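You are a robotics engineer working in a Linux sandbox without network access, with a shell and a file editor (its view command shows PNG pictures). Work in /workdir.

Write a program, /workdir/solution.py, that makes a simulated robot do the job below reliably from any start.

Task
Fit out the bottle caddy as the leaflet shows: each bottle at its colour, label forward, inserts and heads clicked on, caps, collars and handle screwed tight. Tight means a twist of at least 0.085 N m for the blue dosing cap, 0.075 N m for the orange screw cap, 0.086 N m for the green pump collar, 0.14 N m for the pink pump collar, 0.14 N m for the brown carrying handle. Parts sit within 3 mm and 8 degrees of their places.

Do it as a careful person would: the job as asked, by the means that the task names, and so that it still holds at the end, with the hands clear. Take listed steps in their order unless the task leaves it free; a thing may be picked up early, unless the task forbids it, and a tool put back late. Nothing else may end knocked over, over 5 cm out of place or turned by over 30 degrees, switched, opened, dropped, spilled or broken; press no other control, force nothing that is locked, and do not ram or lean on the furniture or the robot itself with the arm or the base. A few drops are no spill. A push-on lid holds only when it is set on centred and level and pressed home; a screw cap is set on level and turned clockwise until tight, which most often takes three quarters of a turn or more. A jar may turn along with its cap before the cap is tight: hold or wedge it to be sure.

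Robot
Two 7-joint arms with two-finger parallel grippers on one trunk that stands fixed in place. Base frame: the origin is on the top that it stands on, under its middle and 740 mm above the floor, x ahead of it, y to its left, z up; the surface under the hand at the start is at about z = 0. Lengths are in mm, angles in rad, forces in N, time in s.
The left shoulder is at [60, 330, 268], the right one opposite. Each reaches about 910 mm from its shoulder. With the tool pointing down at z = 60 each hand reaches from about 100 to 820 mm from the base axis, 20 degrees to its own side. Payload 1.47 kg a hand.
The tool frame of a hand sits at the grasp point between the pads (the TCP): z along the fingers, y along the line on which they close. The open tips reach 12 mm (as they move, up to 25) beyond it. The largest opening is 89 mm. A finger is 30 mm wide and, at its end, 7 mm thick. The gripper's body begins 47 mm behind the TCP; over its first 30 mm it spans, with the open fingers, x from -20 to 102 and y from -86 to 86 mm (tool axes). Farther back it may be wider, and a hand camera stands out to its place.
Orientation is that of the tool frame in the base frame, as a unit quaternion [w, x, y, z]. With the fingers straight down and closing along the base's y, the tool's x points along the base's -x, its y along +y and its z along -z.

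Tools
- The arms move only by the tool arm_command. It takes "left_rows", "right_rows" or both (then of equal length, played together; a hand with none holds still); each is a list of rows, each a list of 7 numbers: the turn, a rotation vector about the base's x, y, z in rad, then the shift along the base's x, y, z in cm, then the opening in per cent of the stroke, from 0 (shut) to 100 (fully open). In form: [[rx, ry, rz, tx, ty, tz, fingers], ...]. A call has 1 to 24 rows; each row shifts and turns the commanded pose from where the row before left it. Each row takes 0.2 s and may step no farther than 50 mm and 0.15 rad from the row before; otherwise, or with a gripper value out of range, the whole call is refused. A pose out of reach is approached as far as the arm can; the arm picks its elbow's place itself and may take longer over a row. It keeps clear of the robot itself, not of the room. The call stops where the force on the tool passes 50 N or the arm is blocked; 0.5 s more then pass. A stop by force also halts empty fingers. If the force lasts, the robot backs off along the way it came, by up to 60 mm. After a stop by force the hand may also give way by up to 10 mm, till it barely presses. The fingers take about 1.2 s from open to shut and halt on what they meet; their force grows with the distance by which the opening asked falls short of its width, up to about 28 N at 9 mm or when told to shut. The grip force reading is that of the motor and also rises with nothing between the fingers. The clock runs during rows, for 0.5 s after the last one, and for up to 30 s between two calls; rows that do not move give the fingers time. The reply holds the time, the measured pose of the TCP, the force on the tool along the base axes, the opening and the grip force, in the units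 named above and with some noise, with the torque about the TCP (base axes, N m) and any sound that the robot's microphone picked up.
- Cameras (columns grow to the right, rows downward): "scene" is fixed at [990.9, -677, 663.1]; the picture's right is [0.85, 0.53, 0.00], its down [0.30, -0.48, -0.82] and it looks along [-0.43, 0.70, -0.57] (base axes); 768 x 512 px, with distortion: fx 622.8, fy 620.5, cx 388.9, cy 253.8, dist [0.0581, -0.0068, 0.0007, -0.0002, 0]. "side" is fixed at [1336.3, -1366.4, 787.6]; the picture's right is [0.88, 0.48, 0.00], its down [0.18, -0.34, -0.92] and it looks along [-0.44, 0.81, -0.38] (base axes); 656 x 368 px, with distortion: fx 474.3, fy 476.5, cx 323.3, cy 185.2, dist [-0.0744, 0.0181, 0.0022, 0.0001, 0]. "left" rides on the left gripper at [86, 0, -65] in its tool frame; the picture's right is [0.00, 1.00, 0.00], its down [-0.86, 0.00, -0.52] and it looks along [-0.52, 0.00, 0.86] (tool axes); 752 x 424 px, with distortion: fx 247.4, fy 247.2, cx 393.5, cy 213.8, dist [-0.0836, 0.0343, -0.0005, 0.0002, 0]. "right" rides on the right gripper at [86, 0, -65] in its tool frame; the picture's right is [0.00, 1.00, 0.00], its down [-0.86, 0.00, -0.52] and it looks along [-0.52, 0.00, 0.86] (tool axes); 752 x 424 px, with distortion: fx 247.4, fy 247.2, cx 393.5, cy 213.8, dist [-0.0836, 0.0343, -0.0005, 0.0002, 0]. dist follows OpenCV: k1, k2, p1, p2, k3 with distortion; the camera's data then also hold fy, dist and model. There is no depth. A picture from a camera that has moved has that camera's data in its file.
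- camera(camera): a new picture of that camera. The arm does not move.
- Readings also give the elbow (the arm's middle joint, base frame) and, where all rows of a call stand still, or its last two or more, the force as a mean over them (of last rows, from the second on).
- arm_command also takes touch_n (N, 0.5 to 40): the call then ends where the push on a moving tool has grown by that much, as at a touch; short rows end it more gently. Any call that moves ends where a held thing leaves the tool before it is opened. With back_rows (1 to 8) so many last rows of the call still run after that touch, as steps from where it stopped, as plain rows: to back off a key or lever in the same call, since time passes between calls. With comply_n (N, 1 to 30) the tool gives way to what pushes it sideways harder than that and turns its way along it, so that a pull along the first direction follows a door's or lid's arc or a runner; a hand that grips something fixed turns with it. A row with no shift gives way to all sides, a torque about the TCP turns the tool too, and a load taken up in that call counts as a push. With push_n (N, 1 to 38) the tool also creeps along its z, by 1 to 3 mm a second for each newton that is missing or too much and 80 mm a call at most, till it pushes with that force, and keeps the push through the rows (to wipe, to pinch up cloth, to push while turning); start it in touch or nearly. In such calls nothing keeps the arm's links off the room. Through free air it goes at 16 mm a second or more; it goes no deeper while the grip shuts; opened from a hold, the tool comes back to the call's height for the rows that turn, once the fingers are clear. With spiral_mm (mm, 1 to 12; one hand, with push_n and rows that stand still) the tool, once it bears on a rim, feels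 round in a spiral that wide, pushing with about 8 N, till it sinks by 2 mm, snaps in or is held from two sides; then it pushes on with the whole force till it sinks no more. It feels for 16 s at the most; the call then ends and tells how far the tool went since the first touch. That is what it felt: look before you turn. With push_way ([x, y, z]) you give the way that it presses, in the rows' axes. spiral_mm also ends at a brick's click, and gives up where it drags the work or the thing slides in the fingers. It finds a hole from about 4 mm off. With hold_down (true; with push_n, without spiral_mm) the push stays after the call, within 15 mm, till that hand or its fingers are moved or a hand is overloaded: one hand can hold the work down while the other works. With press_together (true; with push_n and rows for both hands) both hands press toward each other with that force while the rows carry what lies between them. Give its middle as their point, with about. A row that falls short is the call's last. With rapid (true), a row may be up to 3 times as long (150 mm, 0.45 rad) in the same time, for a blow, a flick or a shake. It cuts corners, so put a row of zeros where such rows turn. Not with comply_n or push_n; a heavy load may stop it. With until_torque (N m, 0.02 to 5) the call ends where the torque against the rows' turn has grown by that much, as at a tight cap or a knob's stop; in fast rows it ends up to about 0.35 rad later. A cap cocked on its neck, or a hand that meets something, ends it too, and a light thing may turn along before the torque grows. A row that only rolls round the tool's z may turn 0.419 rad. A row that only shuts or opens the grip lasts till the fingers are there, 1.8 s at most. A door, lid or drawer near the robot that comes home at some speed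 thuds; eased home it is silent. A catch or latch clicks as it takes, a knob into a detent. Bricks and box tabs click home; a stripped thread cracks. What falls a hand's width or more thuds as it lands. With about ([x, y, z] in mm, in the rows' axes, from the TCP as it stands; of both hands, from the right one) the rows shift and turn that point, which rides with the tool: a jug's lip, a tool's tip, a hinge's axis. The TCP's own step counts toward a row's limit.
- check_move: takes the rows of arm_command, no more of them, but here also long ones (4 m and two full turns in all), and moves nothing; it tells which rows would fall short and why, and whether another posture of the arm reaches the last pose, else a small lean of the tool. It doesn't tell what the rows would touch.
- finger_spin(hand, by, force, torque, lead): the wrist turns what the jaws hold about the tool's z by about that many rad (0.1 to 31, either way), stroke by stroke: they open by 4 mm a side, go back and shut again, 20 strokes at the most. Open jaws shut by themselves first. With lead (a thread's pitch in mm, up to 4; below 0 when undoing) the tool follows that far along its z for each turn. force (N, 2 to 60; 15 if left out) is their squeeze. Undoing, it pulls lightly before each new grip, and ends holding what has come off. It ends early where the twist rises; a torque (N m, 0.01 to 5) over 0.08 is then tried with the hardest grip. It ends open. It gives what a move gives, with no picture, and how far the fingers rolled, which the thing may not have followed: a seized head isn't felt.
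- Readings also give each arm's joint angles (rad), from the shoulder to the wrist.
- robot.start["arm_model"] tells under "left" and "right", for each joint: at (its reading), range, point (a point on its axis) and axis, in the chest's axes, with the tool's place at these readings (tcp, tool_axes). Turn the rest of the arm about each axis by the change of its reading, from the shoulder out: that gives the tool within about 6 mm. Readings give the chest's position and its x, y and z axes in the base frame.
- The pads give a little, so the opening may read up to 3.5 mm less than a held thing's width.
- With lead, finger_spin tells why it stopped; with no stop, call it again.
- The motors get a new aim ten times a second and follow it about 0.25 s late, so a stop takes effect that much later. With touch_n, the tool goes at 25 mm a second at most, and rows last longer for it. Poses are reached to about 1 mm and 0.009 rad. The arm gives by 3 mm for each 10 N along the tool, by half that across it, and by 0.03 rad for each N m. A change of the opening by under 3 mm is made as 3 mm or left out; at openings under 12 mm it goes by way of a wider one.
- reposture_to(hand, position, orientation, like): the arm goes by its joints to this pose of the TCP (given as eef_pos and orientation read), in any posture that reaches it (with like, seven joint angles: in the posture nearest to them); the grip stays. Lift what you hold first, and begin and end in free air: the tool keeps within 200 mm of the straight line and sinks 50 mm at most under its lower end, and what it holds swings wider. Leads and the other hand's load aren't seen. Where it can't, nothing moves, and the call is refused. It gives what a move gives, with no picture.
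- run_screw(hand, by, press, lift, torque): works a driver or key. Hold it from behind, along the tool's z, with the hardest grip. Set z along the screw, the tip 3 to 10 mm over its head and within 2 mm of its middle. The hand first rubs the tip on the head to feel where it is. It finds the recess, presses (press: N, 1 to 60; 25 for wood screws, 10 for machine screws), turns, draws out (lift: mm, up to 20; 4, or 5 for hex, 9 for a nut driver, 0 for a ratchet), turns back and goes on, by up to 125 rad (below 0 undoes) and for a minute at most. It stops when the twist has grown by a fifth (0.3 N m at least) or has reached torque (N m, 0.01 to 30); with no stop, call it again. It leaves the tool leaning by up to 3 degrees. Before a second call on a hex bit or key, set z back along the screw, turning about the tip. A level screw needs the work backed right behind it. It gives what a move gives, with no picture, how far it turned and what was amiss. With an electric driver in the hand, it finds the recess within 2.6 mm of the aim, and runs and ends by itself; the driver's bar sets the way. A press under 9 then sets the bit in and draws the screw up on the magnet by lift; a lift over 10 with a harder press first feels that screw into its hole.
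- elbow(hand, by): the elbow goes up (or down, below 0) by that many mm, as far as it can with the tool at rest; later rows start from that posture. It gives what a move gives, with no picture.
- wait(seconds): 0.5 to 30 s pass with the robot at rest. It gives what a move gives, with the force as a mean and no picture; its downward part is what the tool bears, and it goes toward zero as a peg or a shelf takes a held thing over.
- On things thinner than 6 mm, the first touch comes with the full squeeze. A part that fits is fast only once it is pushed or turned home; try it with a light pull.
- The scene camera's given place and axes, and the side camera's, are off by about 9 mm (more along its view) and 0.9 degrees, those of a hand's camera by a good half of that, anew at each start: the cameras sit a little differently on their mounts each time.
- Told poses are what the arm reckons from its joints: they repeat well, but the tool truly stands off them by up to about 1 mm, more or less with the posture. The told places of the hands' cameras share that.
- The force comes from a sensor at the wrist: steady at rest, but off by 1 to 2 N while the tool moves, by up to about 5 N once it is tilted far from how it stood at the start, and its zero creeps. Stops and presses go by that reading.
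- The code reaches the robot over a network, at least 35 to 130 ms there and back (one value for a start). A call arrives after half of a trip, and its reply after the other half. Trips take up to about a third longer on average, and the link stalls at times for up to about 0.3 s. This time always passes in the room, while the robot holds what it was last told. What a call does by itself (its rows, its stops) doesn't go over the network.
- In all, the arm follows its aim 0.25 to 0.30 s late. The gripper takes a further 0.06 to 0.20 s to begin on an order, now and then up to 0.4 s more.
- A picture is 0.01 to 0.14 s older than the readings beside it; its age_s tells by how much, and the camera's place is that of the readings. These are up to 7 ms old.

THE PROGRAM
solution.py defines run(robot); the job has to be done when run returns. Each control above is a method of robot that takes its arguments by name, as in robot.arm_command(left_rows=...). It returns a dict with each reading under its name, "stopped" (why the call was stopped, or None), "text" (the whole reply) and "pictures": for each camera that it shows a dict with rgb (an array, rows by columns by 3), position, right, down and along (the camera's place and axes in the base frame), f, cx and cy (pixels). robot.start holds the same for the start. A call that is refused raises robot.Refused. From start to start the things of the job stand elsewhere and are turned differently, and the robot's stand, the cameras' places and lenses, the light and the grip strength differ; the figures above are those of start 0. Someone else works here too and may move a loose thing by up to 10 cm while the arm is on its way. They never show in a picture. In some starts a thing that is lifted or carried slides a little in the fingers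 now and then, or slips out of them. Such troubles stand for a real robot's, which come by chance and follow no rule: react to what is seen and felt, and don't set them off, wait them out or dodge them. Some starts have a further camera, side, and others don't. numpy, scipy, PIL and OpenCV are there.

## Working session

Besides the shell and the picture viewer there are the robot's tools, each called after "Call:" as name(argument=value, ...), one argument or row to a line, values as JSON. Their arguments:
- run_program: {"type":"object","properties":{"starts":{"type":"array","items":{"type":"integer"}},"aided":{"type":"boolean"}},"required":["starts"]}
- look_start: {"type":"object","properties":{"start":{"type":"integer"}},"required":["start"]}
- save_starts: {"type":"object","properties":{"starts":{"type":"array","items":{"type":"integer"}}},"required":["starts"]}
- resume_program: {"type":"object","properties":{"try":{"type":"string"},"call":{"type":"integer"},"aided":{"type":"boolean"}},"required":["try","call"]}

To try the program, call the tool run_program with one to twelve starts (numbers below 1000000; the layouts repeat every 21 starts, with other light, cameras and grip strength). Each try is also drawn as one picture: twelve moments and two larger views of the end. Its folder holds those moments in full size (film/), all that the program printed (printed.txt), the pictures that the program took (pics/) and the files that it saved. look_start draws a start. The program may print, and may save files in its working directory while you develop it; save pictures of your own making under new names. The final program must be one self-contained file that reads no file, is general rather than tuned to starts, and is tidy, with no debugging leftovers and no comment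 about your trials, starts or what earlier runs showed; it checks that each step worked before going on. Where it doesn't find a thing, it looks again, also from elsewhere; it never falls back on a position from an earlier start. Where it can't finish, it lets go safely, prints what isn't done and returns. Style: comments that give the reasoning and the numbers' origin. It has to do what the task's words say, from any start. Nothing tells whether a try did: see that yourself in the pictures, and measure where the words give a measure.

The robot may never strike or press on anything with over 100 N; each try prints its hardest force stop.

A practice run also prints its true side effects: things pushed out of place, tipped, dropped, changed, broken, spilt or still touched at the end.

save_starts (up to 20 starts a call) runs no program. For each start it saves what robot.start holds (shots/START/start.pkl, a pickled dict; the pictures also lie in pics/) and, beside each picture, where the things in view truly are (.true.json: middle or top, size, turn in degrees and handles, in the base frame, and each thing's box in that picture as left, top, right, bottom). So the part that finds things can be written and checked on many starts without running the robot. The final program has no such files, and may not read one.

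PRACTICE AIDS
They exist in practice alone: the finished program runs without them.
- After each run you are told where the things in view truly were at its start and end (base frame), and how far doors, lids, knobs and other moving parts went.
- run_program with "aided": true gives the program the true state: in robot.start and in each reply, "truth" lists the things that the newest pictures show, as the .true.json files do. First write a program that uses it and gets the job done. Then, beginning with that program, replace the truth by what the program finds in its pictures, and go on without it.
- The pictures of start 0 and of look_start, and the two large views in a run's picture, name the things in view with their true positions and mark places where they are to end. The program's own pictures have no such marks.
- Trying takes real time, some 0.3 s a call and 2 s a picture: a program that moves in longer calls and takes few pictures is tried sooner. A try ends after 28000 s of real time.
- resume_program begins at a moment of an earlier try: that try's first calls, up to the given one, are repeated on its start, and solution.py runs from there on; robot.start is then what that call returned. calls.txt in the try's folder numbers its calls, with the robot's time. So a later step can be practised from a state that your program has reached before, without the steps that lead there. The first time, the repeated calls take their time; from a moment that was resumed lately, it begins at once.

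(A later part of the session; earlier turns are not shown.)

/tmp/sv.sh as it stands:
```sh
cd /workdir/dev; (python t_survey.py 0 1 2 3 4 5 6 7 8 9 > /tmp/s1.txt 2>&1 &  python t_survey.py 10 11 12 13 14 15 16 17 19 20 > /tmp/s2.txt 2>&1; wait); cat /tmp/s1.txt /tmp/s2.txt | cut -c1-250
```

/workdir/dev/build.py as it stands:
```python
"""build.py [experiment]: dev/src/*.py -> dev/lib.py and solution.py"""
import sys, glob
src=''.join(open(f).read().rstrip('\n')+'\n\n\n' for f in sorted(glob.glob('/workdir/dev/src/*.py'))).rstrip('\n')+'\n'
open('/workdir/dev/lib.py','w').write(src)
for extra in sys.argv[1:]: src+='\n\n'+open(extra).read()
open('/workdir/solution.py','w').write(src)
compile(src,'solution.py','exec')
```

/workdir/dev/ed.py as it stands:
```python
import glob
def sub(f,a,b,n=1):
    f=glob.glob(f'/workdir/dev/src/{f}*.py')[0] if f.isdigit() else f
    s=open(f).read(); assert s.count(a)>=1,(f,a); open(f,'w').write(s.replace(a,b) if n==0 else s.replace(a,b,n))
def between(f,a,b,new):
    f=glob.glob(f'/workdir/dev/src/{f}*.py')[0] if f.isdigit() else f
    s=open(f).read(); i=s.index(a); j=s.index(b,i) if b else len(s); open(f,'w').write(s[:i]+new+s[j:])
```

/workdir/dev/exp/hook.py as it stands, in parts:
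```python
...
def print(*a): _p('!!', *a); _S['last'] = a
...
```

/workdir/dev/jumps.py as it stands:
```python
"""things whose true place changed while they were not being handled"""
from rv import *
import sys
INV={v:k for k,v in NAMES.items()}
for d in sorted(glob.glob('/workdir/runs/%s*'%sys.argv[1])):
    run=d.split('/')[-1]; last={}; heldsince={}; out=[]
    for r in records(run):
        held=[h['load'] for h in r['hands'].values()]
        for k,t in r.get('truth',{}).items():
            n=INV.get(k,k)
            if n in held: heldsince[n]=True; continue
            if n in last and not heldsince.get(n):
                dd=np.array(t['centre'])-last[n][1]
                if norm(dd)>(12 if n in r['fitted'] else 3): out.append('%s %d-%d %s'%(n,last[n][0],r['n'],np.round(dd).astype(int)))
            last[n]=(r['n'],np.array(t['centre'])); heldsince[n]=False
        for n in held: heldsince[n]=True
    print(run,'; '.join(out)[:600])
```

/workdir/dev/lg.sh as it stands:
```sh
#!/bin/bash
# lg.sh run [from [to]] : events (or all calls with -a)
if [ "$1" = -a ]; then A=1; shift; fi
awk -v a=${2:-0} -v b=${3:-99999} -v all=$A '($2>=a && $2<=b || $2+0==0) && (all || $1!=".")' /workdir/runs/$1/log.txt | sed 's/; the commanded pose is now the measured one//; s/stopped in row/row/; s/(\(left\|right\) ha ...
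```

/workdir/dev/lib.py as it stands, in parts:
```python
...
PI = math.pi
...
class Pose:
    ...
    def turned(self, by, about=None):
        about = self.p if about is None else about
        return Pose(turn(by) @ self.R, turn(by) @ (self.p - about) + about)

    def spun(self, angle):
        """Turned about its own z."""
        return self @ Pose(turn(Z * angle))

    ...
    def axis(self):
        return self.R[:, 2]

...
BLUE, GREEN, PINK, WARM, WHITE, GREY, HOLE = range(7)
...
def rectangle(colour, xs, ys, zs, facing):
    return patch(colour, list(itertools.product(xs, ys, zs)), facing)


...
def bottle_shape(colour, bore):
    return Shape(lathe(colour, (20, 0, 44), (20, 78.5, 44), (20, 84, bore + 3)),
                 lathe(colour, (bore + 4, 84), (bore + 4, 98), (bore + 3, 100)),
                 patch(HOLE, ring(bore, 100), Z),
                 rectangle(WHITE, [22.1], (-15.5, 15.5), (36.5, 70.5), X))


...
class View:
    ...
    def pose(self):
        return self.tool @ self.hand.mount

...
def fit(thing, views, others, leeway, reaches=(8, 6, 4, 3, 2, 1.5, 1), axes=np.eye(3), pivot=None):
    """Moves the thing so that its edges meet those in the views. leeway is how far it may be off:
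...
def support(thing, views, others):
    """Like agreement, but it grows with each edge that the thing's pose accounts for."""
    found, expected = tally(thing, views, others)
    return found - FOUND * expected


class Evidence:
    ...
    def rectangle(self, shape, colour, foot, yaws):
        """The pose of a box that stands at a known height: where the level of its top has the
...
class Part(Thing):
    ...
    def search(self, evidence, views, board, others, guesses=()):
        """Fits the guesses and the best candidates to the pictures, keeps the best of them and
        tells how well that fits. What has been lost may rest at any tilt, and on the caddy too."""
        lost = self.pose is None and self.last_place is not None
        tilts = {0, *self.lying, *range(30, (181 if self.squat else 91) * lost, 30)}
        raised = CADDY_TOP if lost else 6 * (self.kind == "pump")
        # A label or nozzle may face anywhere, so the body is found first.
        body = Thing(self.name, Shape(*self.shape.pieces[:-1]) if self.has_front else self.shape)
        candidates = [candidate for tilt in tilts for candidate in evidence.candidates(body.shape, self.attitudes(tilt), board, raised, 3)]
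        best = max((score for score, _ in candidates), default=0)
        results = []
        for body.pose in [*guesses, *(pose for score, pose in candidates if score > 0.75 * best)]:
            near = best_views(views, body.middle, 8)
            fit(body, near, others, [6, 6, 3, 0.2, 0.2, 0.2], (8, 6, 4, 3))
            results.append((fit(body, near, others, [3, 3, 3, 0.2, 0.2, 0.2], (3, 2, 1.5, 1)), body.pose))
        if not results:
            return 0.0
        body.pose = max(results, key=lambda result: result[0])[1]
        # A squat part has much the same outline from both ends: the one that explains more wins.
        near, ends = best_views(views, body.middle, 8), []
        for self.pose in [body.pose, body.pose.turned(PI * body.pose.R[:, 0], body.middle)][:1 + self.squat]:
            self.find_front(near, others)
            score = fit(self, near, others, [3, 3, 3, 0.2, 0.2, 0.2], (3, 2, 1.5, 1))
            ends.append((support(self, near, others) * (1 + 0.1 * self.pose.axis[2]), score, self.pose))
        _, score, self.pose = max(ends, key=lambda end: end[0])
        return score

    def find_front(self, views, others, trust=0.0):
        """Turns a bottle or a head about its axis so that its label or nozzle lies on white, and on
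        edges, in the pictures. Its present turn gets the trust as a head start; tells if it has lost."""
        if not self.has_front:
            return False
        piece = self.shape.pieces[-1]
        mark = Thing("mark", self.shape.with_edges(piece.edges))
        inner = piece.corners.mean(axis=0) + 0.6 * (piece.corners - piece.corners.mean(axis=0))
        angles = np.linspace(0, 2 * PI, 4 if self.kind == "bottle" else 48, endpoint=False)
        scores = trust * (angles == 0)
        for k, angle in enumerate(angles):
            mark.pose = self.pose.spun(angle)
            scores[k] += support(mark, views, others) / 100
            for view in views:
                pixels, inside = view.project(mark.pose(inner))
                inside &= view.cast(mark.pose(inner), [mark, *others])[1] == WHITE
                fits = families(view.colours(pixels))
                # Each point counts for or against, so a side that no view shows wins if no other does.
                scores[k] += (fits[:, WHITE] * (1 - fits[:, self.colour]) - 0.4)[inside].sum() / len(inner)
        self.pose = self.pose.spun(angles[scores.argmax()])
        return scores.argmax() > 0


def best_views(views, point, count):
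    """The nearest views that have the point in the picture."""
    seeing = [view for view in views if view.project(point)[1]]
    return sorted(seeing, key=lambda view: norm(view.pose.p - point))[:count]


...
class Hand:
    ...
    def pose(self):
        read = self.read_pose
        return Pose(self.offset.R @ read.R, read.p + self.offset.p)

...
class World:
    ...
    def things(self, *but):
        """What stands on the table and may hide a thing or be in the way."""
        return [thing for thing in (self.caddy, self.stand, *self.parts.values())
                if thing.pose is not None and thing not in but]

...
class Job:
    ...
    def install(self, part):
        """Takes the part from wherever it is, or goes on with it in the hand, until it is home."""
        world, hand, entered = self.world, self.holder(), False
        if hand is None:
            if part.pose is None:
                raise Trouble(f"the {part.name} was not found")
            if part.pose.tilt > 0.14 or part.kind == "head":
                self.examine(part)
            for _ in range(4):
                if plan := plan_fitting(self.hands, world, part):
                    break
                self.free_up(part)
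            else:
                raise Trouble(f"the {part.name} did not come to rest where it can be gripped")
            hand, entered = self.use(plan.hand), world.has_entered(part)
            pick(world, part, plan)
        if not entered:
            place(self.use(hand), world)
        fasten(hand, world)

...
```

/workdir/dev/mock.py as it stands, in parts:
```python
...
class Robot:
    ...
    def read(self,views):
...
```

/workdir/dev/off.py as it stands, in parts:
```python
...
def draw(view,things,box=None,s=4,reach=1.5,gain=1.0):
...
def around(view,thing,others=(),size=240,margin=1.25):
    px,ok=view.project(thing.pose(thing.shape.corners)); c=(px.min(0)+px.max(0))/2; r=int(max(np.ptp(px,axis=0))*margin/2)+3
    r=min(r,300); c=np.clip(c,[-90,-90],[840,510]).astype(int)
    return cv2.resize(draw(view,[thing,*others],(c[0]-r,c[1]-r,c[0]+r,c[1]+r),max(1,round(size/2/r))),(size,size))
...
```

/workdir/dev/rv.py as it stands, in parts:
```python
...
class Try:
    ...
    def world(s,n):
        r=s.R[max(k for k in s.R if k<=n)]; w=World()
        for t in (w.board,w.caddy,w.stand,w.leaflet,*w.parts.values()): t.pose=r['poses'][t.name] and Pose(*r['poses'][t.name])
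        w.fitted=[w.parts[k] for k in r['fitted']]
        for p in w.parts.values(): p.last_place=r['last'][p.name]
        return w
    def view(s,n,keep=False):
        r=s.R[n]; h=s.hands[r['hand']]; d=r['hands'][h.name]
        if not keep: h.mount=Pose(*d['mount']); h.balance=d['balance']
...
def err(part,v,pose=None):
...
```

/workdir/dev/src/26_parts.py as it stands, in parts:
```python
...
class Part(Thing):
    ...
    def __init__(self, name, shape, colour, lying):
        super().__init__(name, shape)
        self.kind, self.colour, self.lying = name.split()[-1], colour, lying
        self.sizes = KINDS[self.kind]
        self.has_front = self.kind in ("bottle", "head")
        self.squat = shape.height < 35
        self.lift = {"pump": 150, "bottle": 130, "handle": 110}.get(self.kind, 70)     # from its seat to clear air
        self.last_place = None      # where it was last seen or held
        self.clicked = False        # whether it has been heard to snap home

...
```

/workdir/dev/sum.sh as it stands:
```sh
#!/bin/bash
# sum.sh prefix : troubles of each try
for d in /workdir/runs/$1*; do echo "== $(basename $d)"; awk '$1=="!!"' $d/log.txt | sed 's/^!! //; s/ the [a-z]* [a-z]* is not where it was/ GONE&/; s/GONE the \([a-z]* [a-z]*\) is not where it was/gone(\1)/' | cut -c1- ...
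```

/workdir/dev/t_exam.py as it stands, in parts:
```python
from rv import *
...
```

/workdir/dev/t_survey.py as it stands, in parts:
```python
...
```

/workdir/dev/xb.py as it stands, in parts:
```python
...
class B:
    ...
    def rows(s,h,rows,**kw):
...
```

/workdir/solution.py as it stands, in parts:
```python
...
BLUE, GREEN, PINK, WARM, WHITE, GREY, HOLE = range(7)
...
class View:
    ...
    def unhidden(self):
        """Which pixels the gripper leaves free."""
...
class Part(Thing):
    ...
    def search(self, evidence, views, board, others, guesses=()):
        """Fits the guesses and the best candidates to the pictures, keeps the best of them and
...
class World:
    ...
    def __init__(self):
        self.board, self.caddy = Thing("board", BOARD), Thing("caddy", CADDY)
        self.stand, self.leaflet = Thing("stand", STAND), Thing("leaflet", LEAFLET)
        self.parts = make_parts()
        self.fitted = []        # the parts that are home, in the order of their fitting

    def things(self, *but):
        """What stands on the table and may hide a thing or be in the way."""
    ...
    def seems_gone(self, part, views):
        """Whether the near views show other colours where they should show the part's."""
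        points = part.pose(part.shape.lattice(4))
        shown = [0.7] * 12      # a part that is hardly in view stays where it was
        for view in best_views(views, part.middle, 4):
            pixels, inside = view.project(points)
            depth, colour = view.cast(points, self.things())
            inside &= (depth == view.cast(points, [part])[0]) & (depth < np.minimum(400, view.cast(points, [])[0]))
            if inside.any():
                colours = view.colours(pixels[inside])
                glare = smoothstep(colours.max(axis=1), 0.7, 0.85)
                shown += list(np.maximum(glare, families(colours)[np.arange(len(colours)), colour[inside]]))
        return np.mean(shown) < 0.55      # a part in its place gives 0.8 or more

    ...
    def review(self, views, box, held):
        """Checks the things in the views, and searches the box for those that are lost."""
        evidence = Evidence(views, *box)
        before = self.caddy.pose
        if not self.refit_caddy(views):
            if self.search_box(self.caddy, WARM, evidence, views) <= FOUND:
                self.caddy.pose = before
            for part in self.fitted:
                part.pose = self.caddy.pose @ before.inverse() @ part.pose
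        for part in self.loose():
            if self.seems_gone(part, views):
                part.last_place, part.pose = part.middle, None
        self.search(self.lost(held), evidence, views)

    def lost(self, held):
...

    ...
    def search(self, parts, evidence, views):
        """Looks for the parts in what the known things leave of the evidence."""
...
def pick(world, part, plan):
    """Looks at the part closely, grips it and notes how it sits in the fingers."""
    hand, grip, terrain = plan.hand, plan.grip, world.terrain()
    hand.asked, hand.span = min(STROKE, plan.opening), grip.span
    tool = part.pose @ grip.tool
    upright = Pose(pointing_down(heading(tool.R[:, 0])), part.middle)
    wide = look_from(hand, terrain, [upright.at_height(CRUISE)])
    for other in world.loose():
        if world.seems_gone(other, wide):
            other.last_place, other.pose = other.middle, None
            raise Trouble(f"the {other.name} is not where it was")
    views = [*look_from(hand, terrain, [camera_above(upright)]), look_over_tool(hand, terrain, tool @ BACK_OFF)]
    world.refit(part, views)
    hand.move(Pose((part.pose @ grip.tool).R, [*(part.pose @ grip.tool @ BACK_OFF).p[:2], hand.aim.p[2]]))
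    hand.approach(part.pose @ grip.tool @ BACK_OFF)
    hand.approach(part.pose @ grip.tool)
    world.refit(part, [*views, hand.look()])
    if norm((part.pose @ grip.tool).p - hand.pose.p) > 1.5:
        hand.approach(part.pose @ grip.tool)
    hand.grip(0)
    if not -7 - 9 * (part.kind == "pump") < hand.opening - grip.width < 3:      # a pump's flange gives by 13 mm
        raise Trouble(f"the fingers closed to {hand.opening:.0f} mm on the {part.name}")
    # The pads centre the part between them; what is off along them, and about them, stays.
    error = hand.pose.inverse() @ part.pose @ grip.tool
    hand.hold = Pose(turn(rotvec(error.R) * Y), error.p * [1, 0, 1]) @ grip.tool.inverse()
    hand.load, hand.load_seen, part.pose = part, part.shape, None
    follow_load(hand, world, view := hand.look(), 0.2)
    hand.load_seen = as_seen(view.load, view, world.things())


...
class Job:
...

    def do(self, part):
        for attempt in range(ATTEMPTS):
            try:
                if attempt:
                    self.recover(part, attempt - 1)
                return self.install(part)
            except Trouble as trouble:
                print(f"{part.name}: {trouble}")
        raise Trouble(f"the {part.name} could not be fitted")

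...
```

View /tmp/a.png

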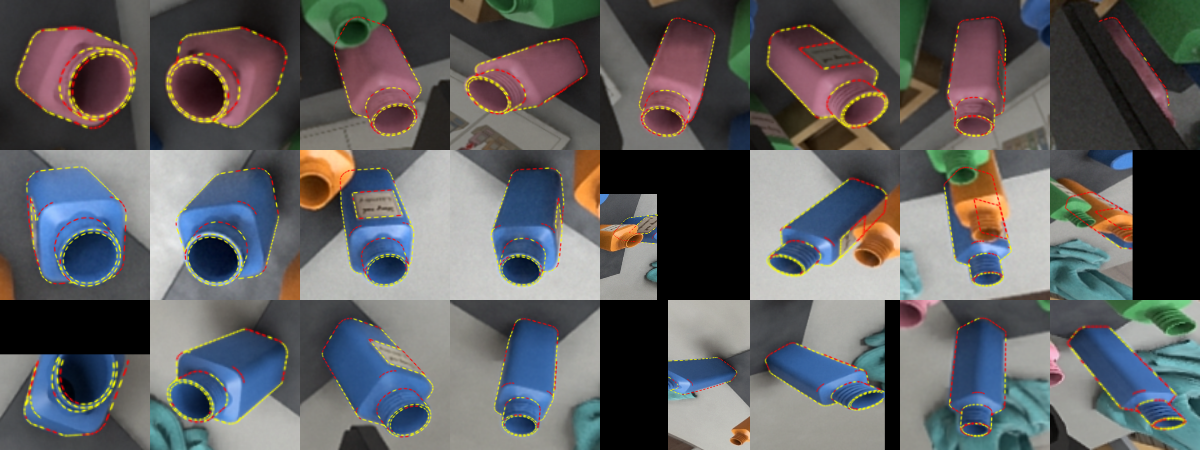

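```bash
cd /workdir/dev; python - <<'E'
from ed import *
sub('10','rectangle(WHITE, [22.1], (-15.5, 15.5), (36.5, 70.5), X))','rectangle(GREY, [22.1], (-15.5, 15.5), (36.5, 70.5), X))     # the label, which may be in shade')
sub('26','[1] == WHITE','[1] == piece.colour'); sub('26','fits[:, WHITE] * (1 - fits','fits[:, piece.colour] * (1 - fits')
sub('26','''so that its label or nozzle lies on white, and on
        edges, in the pictures. Its''','''so that the pictures show its label's or nozzle's
        colour and edges. Its''')
between('26','''        body.pose = max(results''','''        _, score, self.pose = max(ends''','''        found = max(results, key=lambda result: result[0])[1]
        # A squat part has much the same outline from both ends, and a bottle at all turns.
        near, ends = best_views(views, found(body.shape.middle), 8), []
        variants = [found.turned(PI * found.R[:, 0], found(body.shape.middle))] * self.squat
        for body.pose in [found, *variants, *[found.spun(PI / 6), found.spun(-PI / 6)] * (self.kind == "bottle")]:
            fit(body, near, others, [3, 3, 3, 0.2, 0.2, 0.2], (4, 3, 2))
            self.pose = body.pose
            self.find_front(near, others)
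            score = fit(self, near, others, [3, 3, 3, 0.2, 0.2, 0.2], (3, 2, 1.5, 1))
            ends.append((support(self, near, others) * (1 + 0.1 * self.pose.axis[2]), score, self.pose))
''')
sub('60','part.pose.tilt > 0.14 or part.kind == "head"','part.pose.tilt > 0.14 or part.has_front')
E
python build.py; python t_exam.py | cut -c1-100 | head -4; bash /tmp/sv.sh
```

```text
Traceback (most recent call last):
  File "/workdir/dev/t_survey.py", line 4, in <module>
    hands,views=load_views(s); w=World(); t=time.time(); w.read_survey(views); T=truth(s); line=[]
                                                         ~~~~~~~~~~~~~^^^^^^^
  File "/workdir/dev/lib.py", line 1427, in read_survey
    self.search(self.parts.values(), evidence, views)
    ~~~~~~~~~~~^^^^^^^^^^^^^^^^^^^^^^^^^^^^^^^^^^^^^^
  File "/workdir/dev/lib.py", line 1468, in search
    part.score = part.search(evidence, views, self.board, self.things(part), guesses)
                 ~~~~~~~~~~~^^^^^^^^^^^^^^^^^^^^^^^^^^^^^^^^^^^^^^^^^^^^^^^^^^^^^^^^^
  File "/workdir/dev/lib.py", line 799, in search
    variants = [found.turned(PI * found.R[:, 0], found(body.shape.middle))] * self.squat
               ~~~~~~~~~~~~~~~~~~~~~~~~~~~~~~~~~~~~~~~~~~~~~~~~~~~~~~~~~~~~~^~~~~~~~~~~~
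TypeError: can't multiply sequence by non-int of type 'numpy.bool'
Traceback (most recent call last):
  File "/workdir/dev/t_survey.py", line 4, in <module>
    hands,views=load_views(s); w=World(); t=time.time(); w.read_survey(views); T=truth(s); line=[]
                                                         ~~~~~~~~~~~~~^^^^^^^
  File "/workdir/dev/lib.py", line 1427, in read_survey
    self.search(self.parts.values(), evidence, views)
    ~~~~~~~~~~~^^^^^^^^^^^^^^^^^^^^^^^^^^^^^^^^^^^^^^
  File "/workdir/dev/lib.py", line 1468, in search
    part.score = part.search(evidence, views, self.board, self.things(part), guesses)
                 ~~~~~~~~~~~^^^^^^^^^^^^^^^^^^^^^^^^^^^^^^^^^^^^^^^^^^^^^^^^^^^^^^^^^
  File "/workdir/dev/lib.py", line 799, in search
    variants = [found.turned(PI * found.R[:, 0], found(body.shape.middle))] * self.squat
               ~~~~~~~~~~~~~~~~~~~~~~~~~~~~~~~~~~~~~~~~~~~~~~~~~~~~~~~~~~~~~^~~~~~~~~~~~
TypeError: can't multiply sequence by non-int of type 'numpy.bool'Traceback (most recent call last):
  File "/workdir/dev/t_exam.py", line 10, in <module>
    ims=exam('030_start12','pink head',827)+exam('030_start7','green head',948)
        ~~~~^^^^^^^^^^^^^^^^^^^^^^^^^^^^^^^
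  File "/workdir/dev/t_exam.py", line 6, in exam
    w.search([p],Evidence(vs,*np.maximum(box,SEARCHED[0])),vs)
    ~~~~~~~~^^^^^^^^^^^^^^^^^^^^^^^^^^^^^^^^^^^^^^^^^^^^^^^^^^
  File "/workdir/dev/lib.py", line 1468, in search
    part.score = part.search(evidence, views, self.board, self.things(part), guesses)
                 ~~~~~~~~~~~^^^^^^^^^^^^^^^^^^^^^^^^^^^^^^^^^^^^^^^^^^^^^^^^^^^^^^^^^
  File "/workdir/dev/lib.py", line 799, in search
    variants = [found.turned(PI * found.R[:, 0], found(body.shape.middle))] * self.squat
               ~~~~~~~~~~~~~~~~~~~~~~~~~~~~~~~~~~~~~~~~~~~~~~~~~~~~~~~~~~~~~^~~~~~~~~~~~
TypeError: can't multiply sequence by non-int of type 'numpy.bool'
```

```bash
cd /workdir/dev; W=150 bash lg.sh 030_start4 305 335 | head; python - <<'E'
from rv import *
T=Try('030_start4'); n=max(k for k in T.R if k<=315); v=T.view(n); w=T.world(n); p=w.parts['pink collar']; print(n,err(p,v), p.pose.p, v.pose.p)
im=around(v,p,[],300,5); im2=draw(v,w.things(),None,1)[62:362,76:676]
cv2.imwrite('/tmp/a.png',np.hstack([im,im2]))
E
```

```text
< 311 419s refit_caddy True [393.7 44.9 8.0] t0.0 y-16.6 err[-0.2 -0.1 -0.0] t0/0 y73/73
< 311 419s refit blue bottle 0.77 nv3 [359.7 -69.8 14.7] t0.0 y-15.7 err[-1.2 0.1 -1.2] t0/0 y74/74
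< 311 419s look_over right blue bottle 0.4 -1.3 lean 0.0 turn 0.9 err[-1.2 0.1 -1.2] t0/0 y74/74
## 311 419s blue insert cpu 73
< 311 419s best_plan blue insert left lean 0>0 width 15 open 29 cpu 73
> 312 424s pick blue insert
!! 315 429s blue insert: the pink collar is not where it was
> 315 429s recover blue insert
> 315 429s review
< 327 445s refit_caddy True [394.1 44.9 8.0] t0.0 y-16.7 err[0.2 -0.1 -0.0] t0/0 y73/73
315 err[ 0.69 -0.28 -1.  ] t0.9/0 y27.8/114 [513.81 235.78   7.3 ] [720.63  18.22 271.32]
```

View /tmp/a.png

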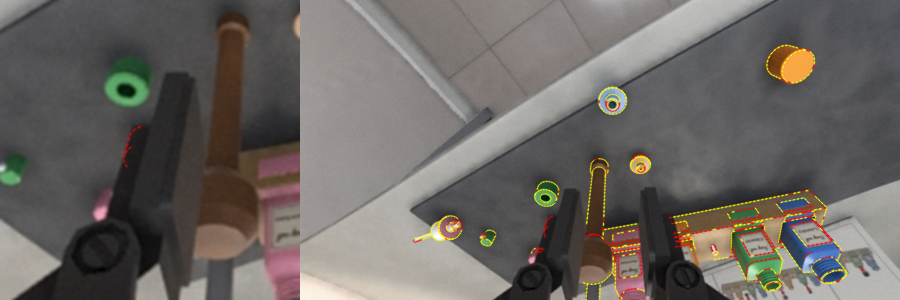

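```bash
cd /workdir/dev; sed -i 's/self.squat = shape.height < 35/self.squat = bool(shape.height < 35)/' src/26_parts.py; python build.py; python t_exam.py | cut -c1-100 | head -4; cp /tmp/a.png /tmp/b.png; bash /tmp/sv.sh
```

```text
030_start12 pink head 827 0.61 err[ 0.3  -0.53  0.42] t90.7/90 y-54.5/-175 [1.   0.08 0.01]
030_start7 green head 948 0.80 err[ 0.94  0.32 -0.54] t90.1/90 y-95.8/-96 [ 0.08  0.81 -0.58]
030_start12 pink head 872 0.68 err[ 0.45 -0.11 -0.42] t90.0/90 y-172.8/-175 [ 0.99  0.12 -0.12]
030_start12 pink head 917 0.66 err[ 0.48 -0.01 -0.33] t90.6/90 y-168.6/-175 [ 0.98  0.12 -0.13]
Still running in the background as job /tmp/bash_jobs.1000/654bcddef03d (pid 9864).
```

```bash
tail -20 /tmp/bash_jobs.1000/654bcddef03d/stdout; cd /workdir/dev; python - <<'E'
from ed import *
sub('40','''            if inside.any():
                colours = view''','''            inside[inside] = view.unhidden()[tuple(pixels[inside, ::-1].astype(int).T)]
            if inside.any():
                colours = view''')
sub('40','''        self.fitted = []        # the parts that are home, in the order of their fitting
''','''        self.fitted = []        # the parts that are home, in the order of their fitting
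        self.confirmed = []     # the parts that the last review has searched for and found
''')
sub('40','''        self.search(self.lost(held), evidence, views)
''','''        self.confirmed = self.lost(held)
        self.search(self.confirmed, evidence, views)
''')
sub('50','        if world.seems_gone(other, wide):','        if other not in world.confirmed and world.seems_gone(other, wide):')
sub('60','''    def do(self, part):
''','''    def do(self, part):
        self.world.confirmed = []
''')
sub('40','that the last review has searched for and found','that have just been searched for')
E
cat > exp/green.py <<'E'
ONLY = lambda p: p.colour == GREEN or (p.colour == WARM and p.kind in ('bottle', 'insert'))
E
python build.py exp/hook.py exp/green.py; tail -3 ../solution.py
```

```text
0 56s 308MB
1 59s 330MB bcap 0.49 [ 2.  1. -3.] t0 y0;
2 57s 330MB
3 57s 330MB bcap 0.48 [ 0. -1. -3.] t2 y0;
4 58s 330MB
5 61s 330MB
6 60s 330MB
7 62s 330MB
8 56s 330MB bcap 0.69 [-1.  1. -3.] t1 y0;
9 55s 330MB ghea 0.67 [ 0.  0. -2.] t7 y7;
10 56s 279MB ghea 0.60 [ 1. -0. -2.] t3 y9;
11 54s 279MB phea 0.39 [ 0.  1. -1.] t1 y1; ghea 0.59 [-0.  2. -2.] t1 y-9;
12 54s 291MB
13 58s 332MB
14 59s 332MB bcap 0.46 [ 1. -0. -3.] t1 y0;
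15 59s 332MB phea 0.39 [ 0. -1.  0.] t3 y-0;
16 56s 332MB
17 61s 332MB
19 61s 332MB
20 58s 332MB


ONLY = lambda p: p.colour == GREEN or (p.colour == WARM and p.kind in ('bottle', 'insert'))
```

Call:
run_program(
  starts=[3,12,13,7,38,35,18,30],
  aided=true,
)

```text
start 3: the program ran to its end; ended at 686 s after 494 calls; force stops 0; side effects: none; picture: runs/031_start3/film.png
truly, at the start (base frame, mm): wooden bottle caddy middle [420.0, 21.0, 33.0], turned 90.0 degrees; blue bottle middle [268.0, -289.0, 22.0], turned -39.0 degrees; green bottle middle [526.0, -209.0, 58.0], turned 26.0 degrees; orange bottle middle [521.0, -303.0, 58.0], turned -95.0 degrees; pink bottle middle [400.0, -210.0, 58.0], turned 135.0 degrees; thin spray pump middle [396.0, 236.0, 71.0], turned 90.0 degrees; thick foam pump middle [392.0, 360.0, 21.0], turned 92.0 degrees; pale blue pour spout middle [651.0, -346.0, 15.0], turned 124.0 degrees; blue dosing cap middle [596.0, -227.0, 24.0], turned -5.0 degrees; pale orange dropper plug middle [529.0, -20.0, 17.0], turned -65.0 degrees; orange screw cap middle [584.0, -122.0, 22.0], turned 90.0 degrees; green pump collar middle [619.0, 230.0, 17.0], turned 127.0 degrees; green spray head middle [554.0, 303.0, 17.0], turned -99.0 degrees; pink pump collar middle [525.0, 229.0, 17.0], turned -59.0 degrees; pink foam head middle [532.0, 377.0, 17.0], turned -88.0 degrees; brown carrying handle middle [606.0, 75.0, 18.0], turned -119.0 degrees
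truly, at the end (base frame, mm): wooden bottle caddy middle [420.0, 21.0, 33.0], turned 90.0 degrees; blue bottle middle [268.0, -289.0, 22.0], turned -39.0 degrees; green bottle middle [420.0, -29.0, 66.0], turned 90.0 degrees; orange bottle middle [420.0, 71.0, 66.0], turned 89.0 degrees; pink bottle middle [401.0, -210.0, 58.0], turned 135.0 degrees; thin spray pump middle [420.0, -29.0, 84.0], turned 64.0 degrees; thick foam pump middle [390.0, 376.0, 21.0], turned 78.0 degrees; pale blue pour spout middle [651.0, -346.0, 15.0], turned 126.0 degrees; blue dosing cap middle [596.0, -227.0, 24.0], turned -5.0 degrees; pale orange dropper plug middle [420.0, 71.0, 117.0], turned -47.0 degrees; orange screw cap middle [584.0, -122.0, 22.0], turned 90.0 degrees; green pump collar middle [420.0, -29.0, 112.0], turned 121.0 degrees; green spray head middle [421.0, -29.0, 139.0], turned 91.0 degrees; pink pump collar middle [525.0, 228.0, 17.0], turned -59.0 degrees; pink foam head middle [532.0, 377.0, 17.0], turned -88.0 degrees; brown carrying handle middle [606.0, 74.0, 18.0], turned -119.0 degrees
le, brown handle, blue cap, orange cap, pink collar, pink pump, pink head, blue insert.',) cpu 98 312MB

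start 12: the program ran to its end; ended at 626 s after 466 calls; force stops 0; side effects: none; picture: runs/031_start12/film.png
truly, at the start (base frame, mm): wooden bottle caddy middle [421.0, -63.0, 33.0], turned 92.0 degrees; blue bottle middle [490.0, -437.0, 58.0], turned 135.0 degrees; green bottle middle [502.0, -276.0, 58.0], turned 92.0 degrees; orange bottle middle [504.0, -361.0, 58.0], turned 92.0 degrees; pink bottle middle [402.0, -262.0, 58.0], turned 60.0 degrees; thin spray pump middle [390.0, 151.0, 71.0], turned 92.0 degrees; thick foam pump middle [472.0, 225.0, 20.0], turned 87.0 degrees; pale blue pour spout middle [660.0, 4.0, 15.0], turned -105.0 degrees; blue dosing cap middle [594.0, -345.0, 24.0], turned 92.0 degrees; pale orange dropper plug middle [516.0, -35.0, 17.0], turned 11.0 degrees; orange screw cap middle [537.0, -138.0, 22.0], turned -154.0 degrees; green pump collar middle [554.0, 138.0, 17.0], turned 155.0 degrees; green spray head middle [635.0, 283.0, 17.0], turned 54.0 degrees; pink pump collar middle [495.0, 154.0, 17.0], turned 92.0 degrees; pink foam head middle [466.0, 348.0, 12.0], turned -175.0 degrees; brown carrying handle middle [522.0, 15.0, 22.0], turned -156.0 degrees
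truly, at the end (base frame, mm): wooden bottle caddy middle [421.0, -63.0, 33.0], turned 92.0 degrees; blue bottle middle [490.0, -437.0, 58.0], turned 135.0 degrees; green bottle middle [423.0, -113.0, 66.0], turned 92.0 degrees; orange bottle middle [420.0, -14.0, 66.0], turned 91.0 degrees; pink bottle middle [402.0, -262.0, 58.0], turned 60.0 degrees; thin spray pump middle [422.0, -113.0, 84.0], turned 80.0 degrees; thick foam pump middle [472.0, 225.0, 20.0], turned 87.0 degrees; pale blue pour spout middle [660.0, 4.0, 15.0], turned -105.0 degrees; blue dosing cap middle [594.0, -345.0, 24.0], turned 92.0 degrees; pale orange dropper plug middle [420.0, -14.0, 117.0], turned 41.0 degrees; orange screw cap middle [537.0, -138.0, 22.0], turned -154.0 degrees; green pump collar middle [423.0, -113.0, 112.0], turned 180.0 degrees; green spray head middle [424.0, -112.0, 139.0], turned 94.0 degrees; pink pump collar middle [495.0, 154.0, 17.0], turned 92.0 degrees; pink foam head middle [466.0, 348.0, 12.0], turned -175.0 degrees; brown carrying handle middle [522.0, 15.0, 22.0], turned -156.0 degrees
le, brown handle, blue cap, orange cap, pink collar, pink pump, pink head, blue insert.',) cpu 78 291MB

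start 13: the program ran to its end; ended at 764 s after 558 calls; force stops 0; side effects: none; picture: runs/031_start13/film.png
truly, at the start (base frame, mm): wooden bottle caddy middle [425.0, 30.0, 33.0], turned 90.0 degrees; blue bottle middle [405.0, -315.0, 58.0], turned 105.0 degrees; green bottle middle [467.0, -175.0, 58.0], turned -65.0 degrees; orange bottle middle [555.0, -419.0, 22.0], turned -149.0 degrees; pink bottle middle [384.0, -186.0, 58.0], turned -41.0 degrees; thin spray pump middle [400.0, 245.0, 71.0], turned 90.0 degrees; thick foam pump middle [628.0, 387.0, 22.0], turned 116.0 degrees; pale blue pour spout middle [662.0, -58.0, 14.0], turned -44.0 degrees; blue dosing cap middle [600.0, -272.0, 24.0], turned 78.0 degrees; pale orange dropper plug middle [546.0, 66.0, 17.0], turned 83.0 degrees; orange screw cap middle [575.0, -120.0, 22.0], turned -112.0 degrees; green pump collar middle [571.0, 225.0, 17.0], turned 23.0 degrees; green spray head middle [549.0, 390.0, 17.0], turned -107.0 degrees; pink pump collar middle [464.0, 268.0, 17.0], turned 5.0 degrees; pink foam head middle [528.0, 296.0, 17.0], turned -111.0 degrees; brown carrying handle middle [616.0, 105.0, 18.0], turned -76.0 degrees
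truly, at the end (base frame, mm): wooden bottle caddy middle [425.0, 30.0, 33.0], turned 90.0 degrees; blue bottle middle [405.0, -315.0, 58.0], turned 105.0 degrees; green bottle middle [426.0, -20.0, 66.0], turned 90.0 degrees; orange bottle middle [425.0, 80.0, 66.0], turned 90.0 degrees; pink bottle middle [384.0, -186.0, 58.0], turned -41.0 degrees; thin spray pump middle [425.0, -20.0, 84.0], turned 44.0 degrees; thick foam pump middle [628.0, 387.0, 22.0], turned 116.0 degrees; pale blue pour spout middle [662.0, -58.0, 14.0], turned -44.0 degrees; blue dosing cap middle [600.0, -272.0, 24.0], turned 78.0 degrees; pale orange dropper plug middle [425.0, 80.0, 117.0], turned 157.0 degrees; orange screw cap middle [575.0, -120.0, 22.0], turned -112.0 degrees; green pump collar middle [426.0, -20.0, 112.0], turned 29.0 degrees; green spray head middle [427.0, -20.0, 139.0], turned 90.0 degrees; pink pump collar middle [464.0, 268.0, 17.0], turned 5.0 degrees; pink foam head middle [529.0, 296.0, 17.0], turned -111.0 degrees; brown carrying handle middle [616.0, 105.0, 18.0], turned -76.0 degrees
le, brown handle, blue cap, orange cap, pink collar, pink pump, pink head, blue insert.',) cpu 94 355MB

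start 7: the program ran to its end; ended at 753 s after 555 calls; force stops 0; side effects: none; picture: runs/031_start7/film.png
truly, at the start (base frame, mm): wooden bottle caddy middle [425.0, -70.0, 33.0], turned 90.0 degrees; blue bottle middle [363.0, -363.0, 58.0], turned -2.0 degrees; green bottle middle [500.0, -285.0, 58.0], turned 90.0 degrees; orange bottle middle [456.0, -435.0, 58.0], turned -62.0 degrees; pink bottle middle [410.0, -288.0, 58.0], turned -2.0 degrees; thin spray pump middle [400.0, 145.0, 71.0], turned 90.0 degrees; thick foam pump middle [617.0, 288.0, 21.0], turned -83.0 degrees; pale blue pour spout middle [661.0, -422.0, 14.0], turned 33.0 degrees; blue dosing cap middle [599.0, -386.0, 24.0], turned -75.0 degrees; pale orange dropper plug middle [493.0, -15.0, 17.0], turned 159.0 degrees; orange screw cap middle [539.0, -218.0, 22.0], turned -98.0 degrees; green pump collar middle [604.0, 104.0, 17.0], turned 99.0 degrees; green spray head middle [570.0, 347.0, 7.0], turned -96.0 degrees; pink pump collar middle [512.0, 104.0, 17.0], turned 54.0 degrees; pink foam head middle [527.0, 182.0, 17.0], turned 102.0 degrees; brown carrying handle middle [638.0, 12.0, 19.0], turned 82.0 degrees
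truly, at the end (base frame, mm): wooden bottle caddy middle [425.0, -70.0, 33.0], turned 90.0 degrees; blue bottle middle [363.0, -363.0, 58.0], turned -2.0 degrees; green bottle middle [426.0, -120.0, 66.0], turned 91.0 degrees; orange bottle middle [425.0, -20.0, 66.0], turned 90.0 degrees; pink bottle middle [410.0, -288.0, 58.0], turned -2.0 degrees; thin spray pump middle [425.0, -120.0, 83.0], turned 46.0 degrees; thick foam pump middle [617.0, 288.0, 21.0], turned -83.0 degrees; pale blue pour spout middle [662.0, -422.0, 14.0], turned 33.0 degrees; blue dosing cap middle [599.0, -386.0, 24.0], turned -75.0 degrees; pale orange dropper plug middle [425.0, -20.0, 117.0], turned -127.0 degrees; orange screw cap middle [539.0, -218.0, 22.0], turned -98.0 degrees; green pump collar middle [426.0, -120.0, 112.0], turned 105.0 degrees; green spray head middle [427.0, -120.0, 139.0], turned 89.0 degrees; pink pump collar middle [512.0, 104.0, 17.0], turned 54.0 degrees; pink foam head middle [527.0, 182.0, 17.0], turned 102.0 degrees; brown carrying handle middle [638.0, 12.0, 19.0], turned 86.0 degrees
le, brown handle, blue cap, orange cap, pink collar, pink pump, pink head, blue insert.',) cpu 96 315MB

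start 38: the program ran to its end; ended at 730 s after 538 calls; force stops 0; side effects: none; picture: runs/031_start38/film.png
truly, at the start (base frame, mm): wooden bottle caddy middle [425.0, 30.0, 33.0], turned 90.0 degrees; blue bottle middle [415.0, -415.0, 22.0], turned -26.0 degrees; green bottle middle [509.0, -160.0, 58.0], turned 4.0 degrees; orange bottle middle [479.0, -271.0, 58.0], turned 148.0 degrees; pink bottle middle [412.0, -167.0, 58.0], turned 0.0 degrees; thin spray pump middle [400.0, 245.0, 71.0], turned 90.0 degrees; thick foam pump middle [633.0, 374.0, 21.0], turned -106.0 degrees; pale blue pour spout middle [661.0, -291.0, 14.0], turned 152.0 degrees; blue dosing cap middle [554.0, -264.0, 24.0], turned -152.0 degrees; pale orange dropper plug middle [500.0, -24.0, 17.0], turned -134.0 degrees; orange screw cap middle [579.0, -23.0, 22.0], turned 137.0 degrees; green pump collar middle [623.0, 237.0, 17.0], turned 150.0 degrees; green spray head middle [595.0, 446.0, 7.0], turned 177.0 degrees; pink pump collar middle [538.0, 263.0, 17.0], turned -60.0 degrees; pink foam head middle [487.0, 352.0, 17.0], turned -62.0 degrees; brown carrying handle middle [631.0, 116.0, 18.0], turned -34.0 degrees
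truly, at the end (base frame, mm): wooden bottle caddy middle [425.0, 30.0, 33.0], turned 90.0 degrees; blue bottle middle [415.0, -415.0, 22.0], turned -26.0 degrees; green bottle middle [426.0, -21.0, 66.0], turned 91.0 degrees; orange bottle middle [426.0, 80.0, 66.0], turned 91.0 degrees; pink bottle middle [412.0, -167.0, 58.0], turned 0.0 degrees; thin spray pump middle [425.0, -21.0, 84.0], turned 61.0 degrees; thick foam pump middle [633.0, 374.0, 21.0], turned -106.0 degrees; pale blue pour spout middle [662.0, -291.0, 14.0], turned 152.0 degrees; blue dosing cap middle [554.0, -264.0, 24.0], turned -152.0 degrees; pale orange dropper plug middle [426.0, 80.0, 117.0], turned -118.0 degrees; orange screw cap middle [579.0, -23.0, 22.0], turned 137.0 degrees; green pump collar middle [426.0, -21.0, 112.0], turned 149.0 degrees; green spray head middle [427.0, -21.0, 140.0], turned 91.0 degrees; pink pump collar middle [538.0, 263.0, 17.0], turned -60.0 degrees; pink foam head middle [487.0, 352.0, 17.0], turned -62.0 degrees; brown carrying handle middle [631.0, 116.0, 18.0], turned -34.0 degrees
le, brown handle, blue cap, orange cap, pink collar, pink pump, pink head, blue insert.',) cpu 87 297MB

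start 35: the program ran to its end; ended at 734 s after 517 calls; force stops 0; side effects: none; picture: runs/031_start35/film.png
truly, at the start (base frame, mm): wooden bottle caddy middle [425.0, -70.0, 33.0], turned 90.0 degrees; blue bottle middle [340.0, -408.0, 58.0], turned -81.0 degrees; green bottle middle [510.0, -266.0, 58.0], turned 148.0 degrees; orange bottle middle [476.0, -370.0, 58.0], turned -42.0 degrees; pink bottle middle [400.0, -285.0, 58.0], turned 90.0 degrees; thin spray pump middle [400.0, 145.0, 71.0], turned 90.0 degrees; thick foam pump middle [498.0, 244.0, 20.0], turned 6.0 degrees; pale blue pour spout middle [659.0, -195.0, 15.0], turned -100.0 degrees; blue dosing cap middle [590.0, -357.0, 24.0], turned 90.0 degrees; pale orange dropper plug middle [535.0, -152.0, 17.0], turned -114.0 degrees; orange screw cap middle [590.0, -212.0, 22.0], turned 90.0 degrees; green pump collar middle [658.0, 159.0, 14.0], turned -69.0 degrees; green spray head middle [611.0, 235.0, 17.0], turned 178.0 degrees; pink pump collar middle [479.0, 131.0, 17.0], turned 51.0 degrees; pink foam head middle [505.0, 323.0, 17.0], turned 5.0 degrees; brown carrying handle middle [529.0, 2.0, 22.0], turned 126.0 degrees
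truly, at the end (base frame, mm): wooden bottle caddy middle [426.0, -70.0, 33.0], turned 90.0 degrees; blue bottle middle [340.0, -408.0, 58.0], turned -81.0 degrees; green bottle middle [426.0, -121.0, 66.0], turned 91.0 degrees; orange bottle middle [425.0, -20.0, 66.0], turned 90.0 degrees; pink bottle middle [400.0, -285.0, 58.0], turned 90.0 degrees; thin spray pump middle [425.0, -121.0, 84.0], turned 45.0 degrees; thick foam pump middle [498.0, 244.0, 21.0], turned 6.0 degrees; pale blue pour spout middle [660.0, -195.0, 15.0], turned -99.0 degrees; blue dosing cap middle [590.0, -357.0, 24.0], turned 90.0 degrees; pale orange dropper plug middle [425.0, -20.0, 117.0], turned -84.0 degrees; orange screw cap middle [590.0, -212.0, 22.0], turned 90.0 degrees; green pump collar middle [426.0, -121.0, 112.0], turned -15.0 degrees; green spray head middle [427.0, -121.0, 139.0], turned 89.0 degrees; pink pump collar middle [479.0, 131.0, 17.0], turned 51.0 degrees; pink foam head middle [505.0, 323.0, 16.0], turned 5.0 degrees; brown carrying handle middle [529.0, 2.0, 22.0], turned 126.0 degrees
le, brown handle, blue cap, orange cap, pink collar, pink pump, pink head, blue insert.',) cpu 87 297MB

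start 18: the program ran to its end; ended at 697 s after 512 calls; force stops 0; side effects: none; picture: runs/031_start18/film.png
truly, at the start (base frame, mm): wooden bottle caddy middle [389.0, 7.0, 33.0], turned 81.0 degrees; blue bottle middle [462.0, -336.0, 58.0], turned -15.0 degrees; green bottle middle [519.0, -139.0, 58.0], turned 41.0 degrees; orange bottle middle [478.0, -254.0, 58.0], turned 113.0 degrees; pink bottle middle [352.0, -200.0, 58.0], turned -172.0 degrees; thin spray pump middle [400.0, 245.0, 71.0], turned 90.0 degrees; thick foam pump middle [563.0, 429.0, 21.0], turned 34.0 degrees; pale blue pour spout middle [658.0, -173.0, 15.0], turned 86.0 degrees; blue dosing cap middle [607.0, -275.0, 24.0], turned 141.0 degrees; pale orange dropper plug middle [507.0, 84.0, 17.0], turned 26.0 degrees; orange screw cap middle [536.0, -43.0, 22.0], turned -34.0 degrees; green pump collar middle [601.0, 212.0, 17.0], turned -108.0 degrees; green spray head middle [637.0, 301.0, 17.0], turned 85.0 degrees; pink pump collar middle [511.0, 152.0, 17.0], turned -168.0 degrees; pink foam head middle [511.0, 325.0, 17.0], turned 90.0 degrees; brown carrying handle middle [631.0, 129.0, 18.0], turned -127.0 degrees
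truly, at the end (base frame, mm): wooden bottle caddy middle [389.0, 7.0, 33.0], turned 81.0 degrees; blue bottle middle [462.0, -336.0, 58.0], turned -15.0 degrees; green bottle middle [382.0, -43.0, 66.0], turned 82.0 degrees; orange bottle middle [397.0, 57.0, 66.0], turned 82.0 degrees; pink bottle middle [352.0, -200.0, 58.0], turned -172.0 degrees; thin spray pump middle [381.0, -43.0, 84.0], turned 38.0 degrees; thick foam pump middle [563.0, 429.0, 21.0], turned 34.0 degrees; pale blue pour spout middle [658.0, -173.0, 15.0], turned 85.0 degrees; blue dosing cap middle [607.0, -275.0, 24.0], turned 141.0 degrees; pale orange dropper plug middle [397.0, 57.0, 117.0], turned 30.0 degrees; orange screw cap middle [536.0, -43.0, 22.0], turned -34.0 degrees; green pump collar middle [382.0, -43.0, 112.0], turned -172.0 degrees; green spray head middle [383.0, -43.0, 139.0], turned 81.0 degrees; pink pump collar middle [511.0, 152.0, 17.0], turned -168.0 degrees; pink foam head middle [511.0, 325.0, 17.0], turned 90.0 degrees; brown carrying handle middle [631.0, 129.0, 18.0], turned -127.0 degrees
le, brown handle, blue cap, orange cap, pink collar, pink pump, pink head, blue insert.',) cpu 93 326MB

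start 30: the program ran to its end; ended at 747 s after 539 calls; force stops 0; side effects: none; picture: runs/031_start30/film.png
truly, at the start (base frame, mm): wooden bottle caddy middle [431.0, -47.0, 33.0], turned 122.0 degrees; blue bottle middle [348.0, -434.0, 58.0], turned 20.0 degrees; green bottle middle [476.0, -286.0, 58.0], turned 90.0 degrees; orange bottle middle [491.0, -432.0, 58.0], turned 76.0 degrees; pink bottle middle [366.0, -248.0, 58.0], turned 88.0 degrees; thin spray pump middle [400.0, 145.0, 71.0], turned 90.0 degrees; thick foam pump middle [590.0, 351.0, 13.0], turned 141.0 degrees; pale blue pour spout middle [625.0, -415.0, 19.0], turned 55.0 degrees; blue dosing cap middle [561.0, -371.0, 24.0], turned -116.0 degrees; pale orange dropper plug middle [587.0, -106.0, 17.0], turned 113.0 degrees; orange screw cap middle [590.0, -212.0, 22.0], turned 90.0 degrees; green pump collar middle [646.0, 120.0, 17.0], turned -28.0 degrees; green spray head middle [639.0, 194.0, 17.0], turned 1.0 degrees; pink pump collar middle [484.0, 158.0, 17.0], turned -139.0 degrees; pink foam head middle [546.0, 270.0, 17.0], turned 81.0 degrees; brown carrying handle middle [576.0, -11.0, 22.0], turned -136.0 degrees
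truly, at the end (base frame, mm): wooden bottle caddy middle [431.0, -47.0, 33.0], turned 122.0 degrees; blue bottle middle [348.0, -434.0, 58.0], turned 20.0 degrees; green bottle middle [457.0, -89.0, 66.0], turned 122.0 degrees; orange bottle middle [405.0, -4.0, 66.0], turned 122.0 degrees; pink bottle middle [366.0, -248.0, 58.0], turned 88.0 degrees; thin spray pump middle [457.0, -89.0, 84.0], turned 59.0 degrees; thick foam pump middle [590.0, 351.0, 13.0], turned 141.0 degrees; pale blue pour spout middle [625.0, -415.0, 19.0], turned 55.0 degrees; blue dosing cap middle [561.0, -371.0, 24.0], turned -116.0 degrees; pale orange dropper plug middle [405.0, -4.0, 117.0], turned 141.0 degrees; orange screw cap middle [590.0, -212.0, 22.0], turned 90.0 degrees; green pump collar middle [457.0, -89.0, 112.0], turned -11.0 degrees; green spray head middle [458.0, -88.0, 139.0], turned 123.0 degrees; pink pump collar middle [484.0, 158.0, 17.0], turned -139.0 degrees; pink foam head middle [546.0, 270.0, 17.0], turned 81.0 degrees; brown carrying handle middle [576.0, -11.0, 22.0], turned -136.0 degrees
le, brown handle, blue cap, orange cap, pink collar, pink pump, pink head, blue insert.',) cpu 81 327MB
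```

```bash
cd /workdir/dev; N=5 bash sum.sh 031 | grep -v "Not done"; python jumps.py 031 | awk 'NF>1'; cat > presses.py <<'E'
import sys,glob,re
for d in sorted(glob.glob('/workdir/runs/%s*'%sys.argv[1])):
    L=open(d+'/log.txt').read().split('\n'); out=[]; part=''
    for i,l in enumerate(L):
        if l.startswith('##'): part=l.split()[3][0]+l.split()[4][0]
        if re.match(r'>\s+\d+ \S+ press ',l):
            g=lambda l:[float(x) for x in ' '.join(re.findall(r'\[([-0-9. ]+)\]',l)[:2]).split()]
            a=g(L[i-1]) if L[i-1].startswith('.') else None; rows=[]
            for m in L[i+1:]:
                if not m.startswith('.') or 'camera' in m: break
                if a is None: a=g(m)
                r=g(m); rows.append((a[2]-r[2],r[5]-a[5],((r[3]-a[3])**2+(r[4]-a[4])**2)**.5,((r[0]-a[0])**2+(r[1]-a[1])**2)**.5,'snap' in m))
                if len(rows)>2 and rows[-1][1]<2 and max(x[1] for x in rows)>6 and ' arm 1 ' not in m and ' arm 14' not in m: break
            out.append('%s %dN side%.1f drift%.1f sunk%.1f %s'%(part,max(r[1] for r in rows),max(r[2] for r in rows),max(r[3] for r in rows),max(r[0] for r in rows),'SNAP' if any(r[4] for r in rows) else '-'))
    print(d.split('start')[-1],' | '.join(out))
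E
python presses.py 031
```

```text
== 031_start12
== 031_start13
== 031_start18
198 284s orange insert: gone(orange insert)
== 031_start3
254 354s green pump: gone(pink pump)
== 031_start30
== 031_start35
274 385s green pump: the left hand has met something on its way
== 031_start38
== 031_start7
437 611s green head: the green head has slipped out of the fingers
031_start12 green head 435-457 [ 0  1 -4]
031_start13 green head 527-551 [ 1  0 -5]
031_start18 orange insert 190-193 [-29 -65   0]; green head 486-505 [ 0  0 -4]
031_start3 pink pump 94-97 [-2 16  0]; green head 465-487 [ 0  0 -4]
031_start30 green head 507-530 [ 0  0 -5]
031_start7 green head 525-548 [ 0  0 -4]
12 oi 23N side1.6 drift1.3 sunk1.4 SNAP | gh 18N side2.6 drift1.3 sunk4.5 - | gh 22N side2.1 drift1.2 sunk5.4 SNAP
13 oi 21N side1.0 drift0.9 sunk1.4 SNAP | gh 18N side2.1 drift0.8 sunk4.0 - | gh 23N side1.6 drift1.6 sunk6.0 SNAP
18 oi 14N side1.4 drift0.4 sunk1.4 SNAP | gh 18N side2.8 drift1.1 sunk3.9 - | gh 19N side0.9 drift1.5 sunk4.2 SNAP
3 oi 22N side2.8 drift0.4 sunk1.4 SNAP | gh 18N side1.4 drift1.1 sunk3.7 - | gh 22N side2.0 drift1.4 sunk5.0 SNAP
30 oi 22N side1.7 drift1.1 sunk1.3 SNAP | gh 18N side2.2 drift2.0 sunk4.2 - | gh 24N side1.7 drift1.5 sunk5.4 SNAP
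35 oi 25N side2.3 drift0.4 sunk1.3 SNAP | gh 15N side2.8 drift1.2 sunk7.4 SNAP
38 oi 16N side2.2 drift0.9 sunk1.4 SNAP | gh 11N side1.7 drift1.0 sunk6.5 SNAP
7 oi 21N side2.4 drift0.4 sunk1.6 SNAP | gh 18N side2.0 drift1.4 sunk3.6 - | gh 21N side1.7 drift1.4 sunk5.4 SNAP
```

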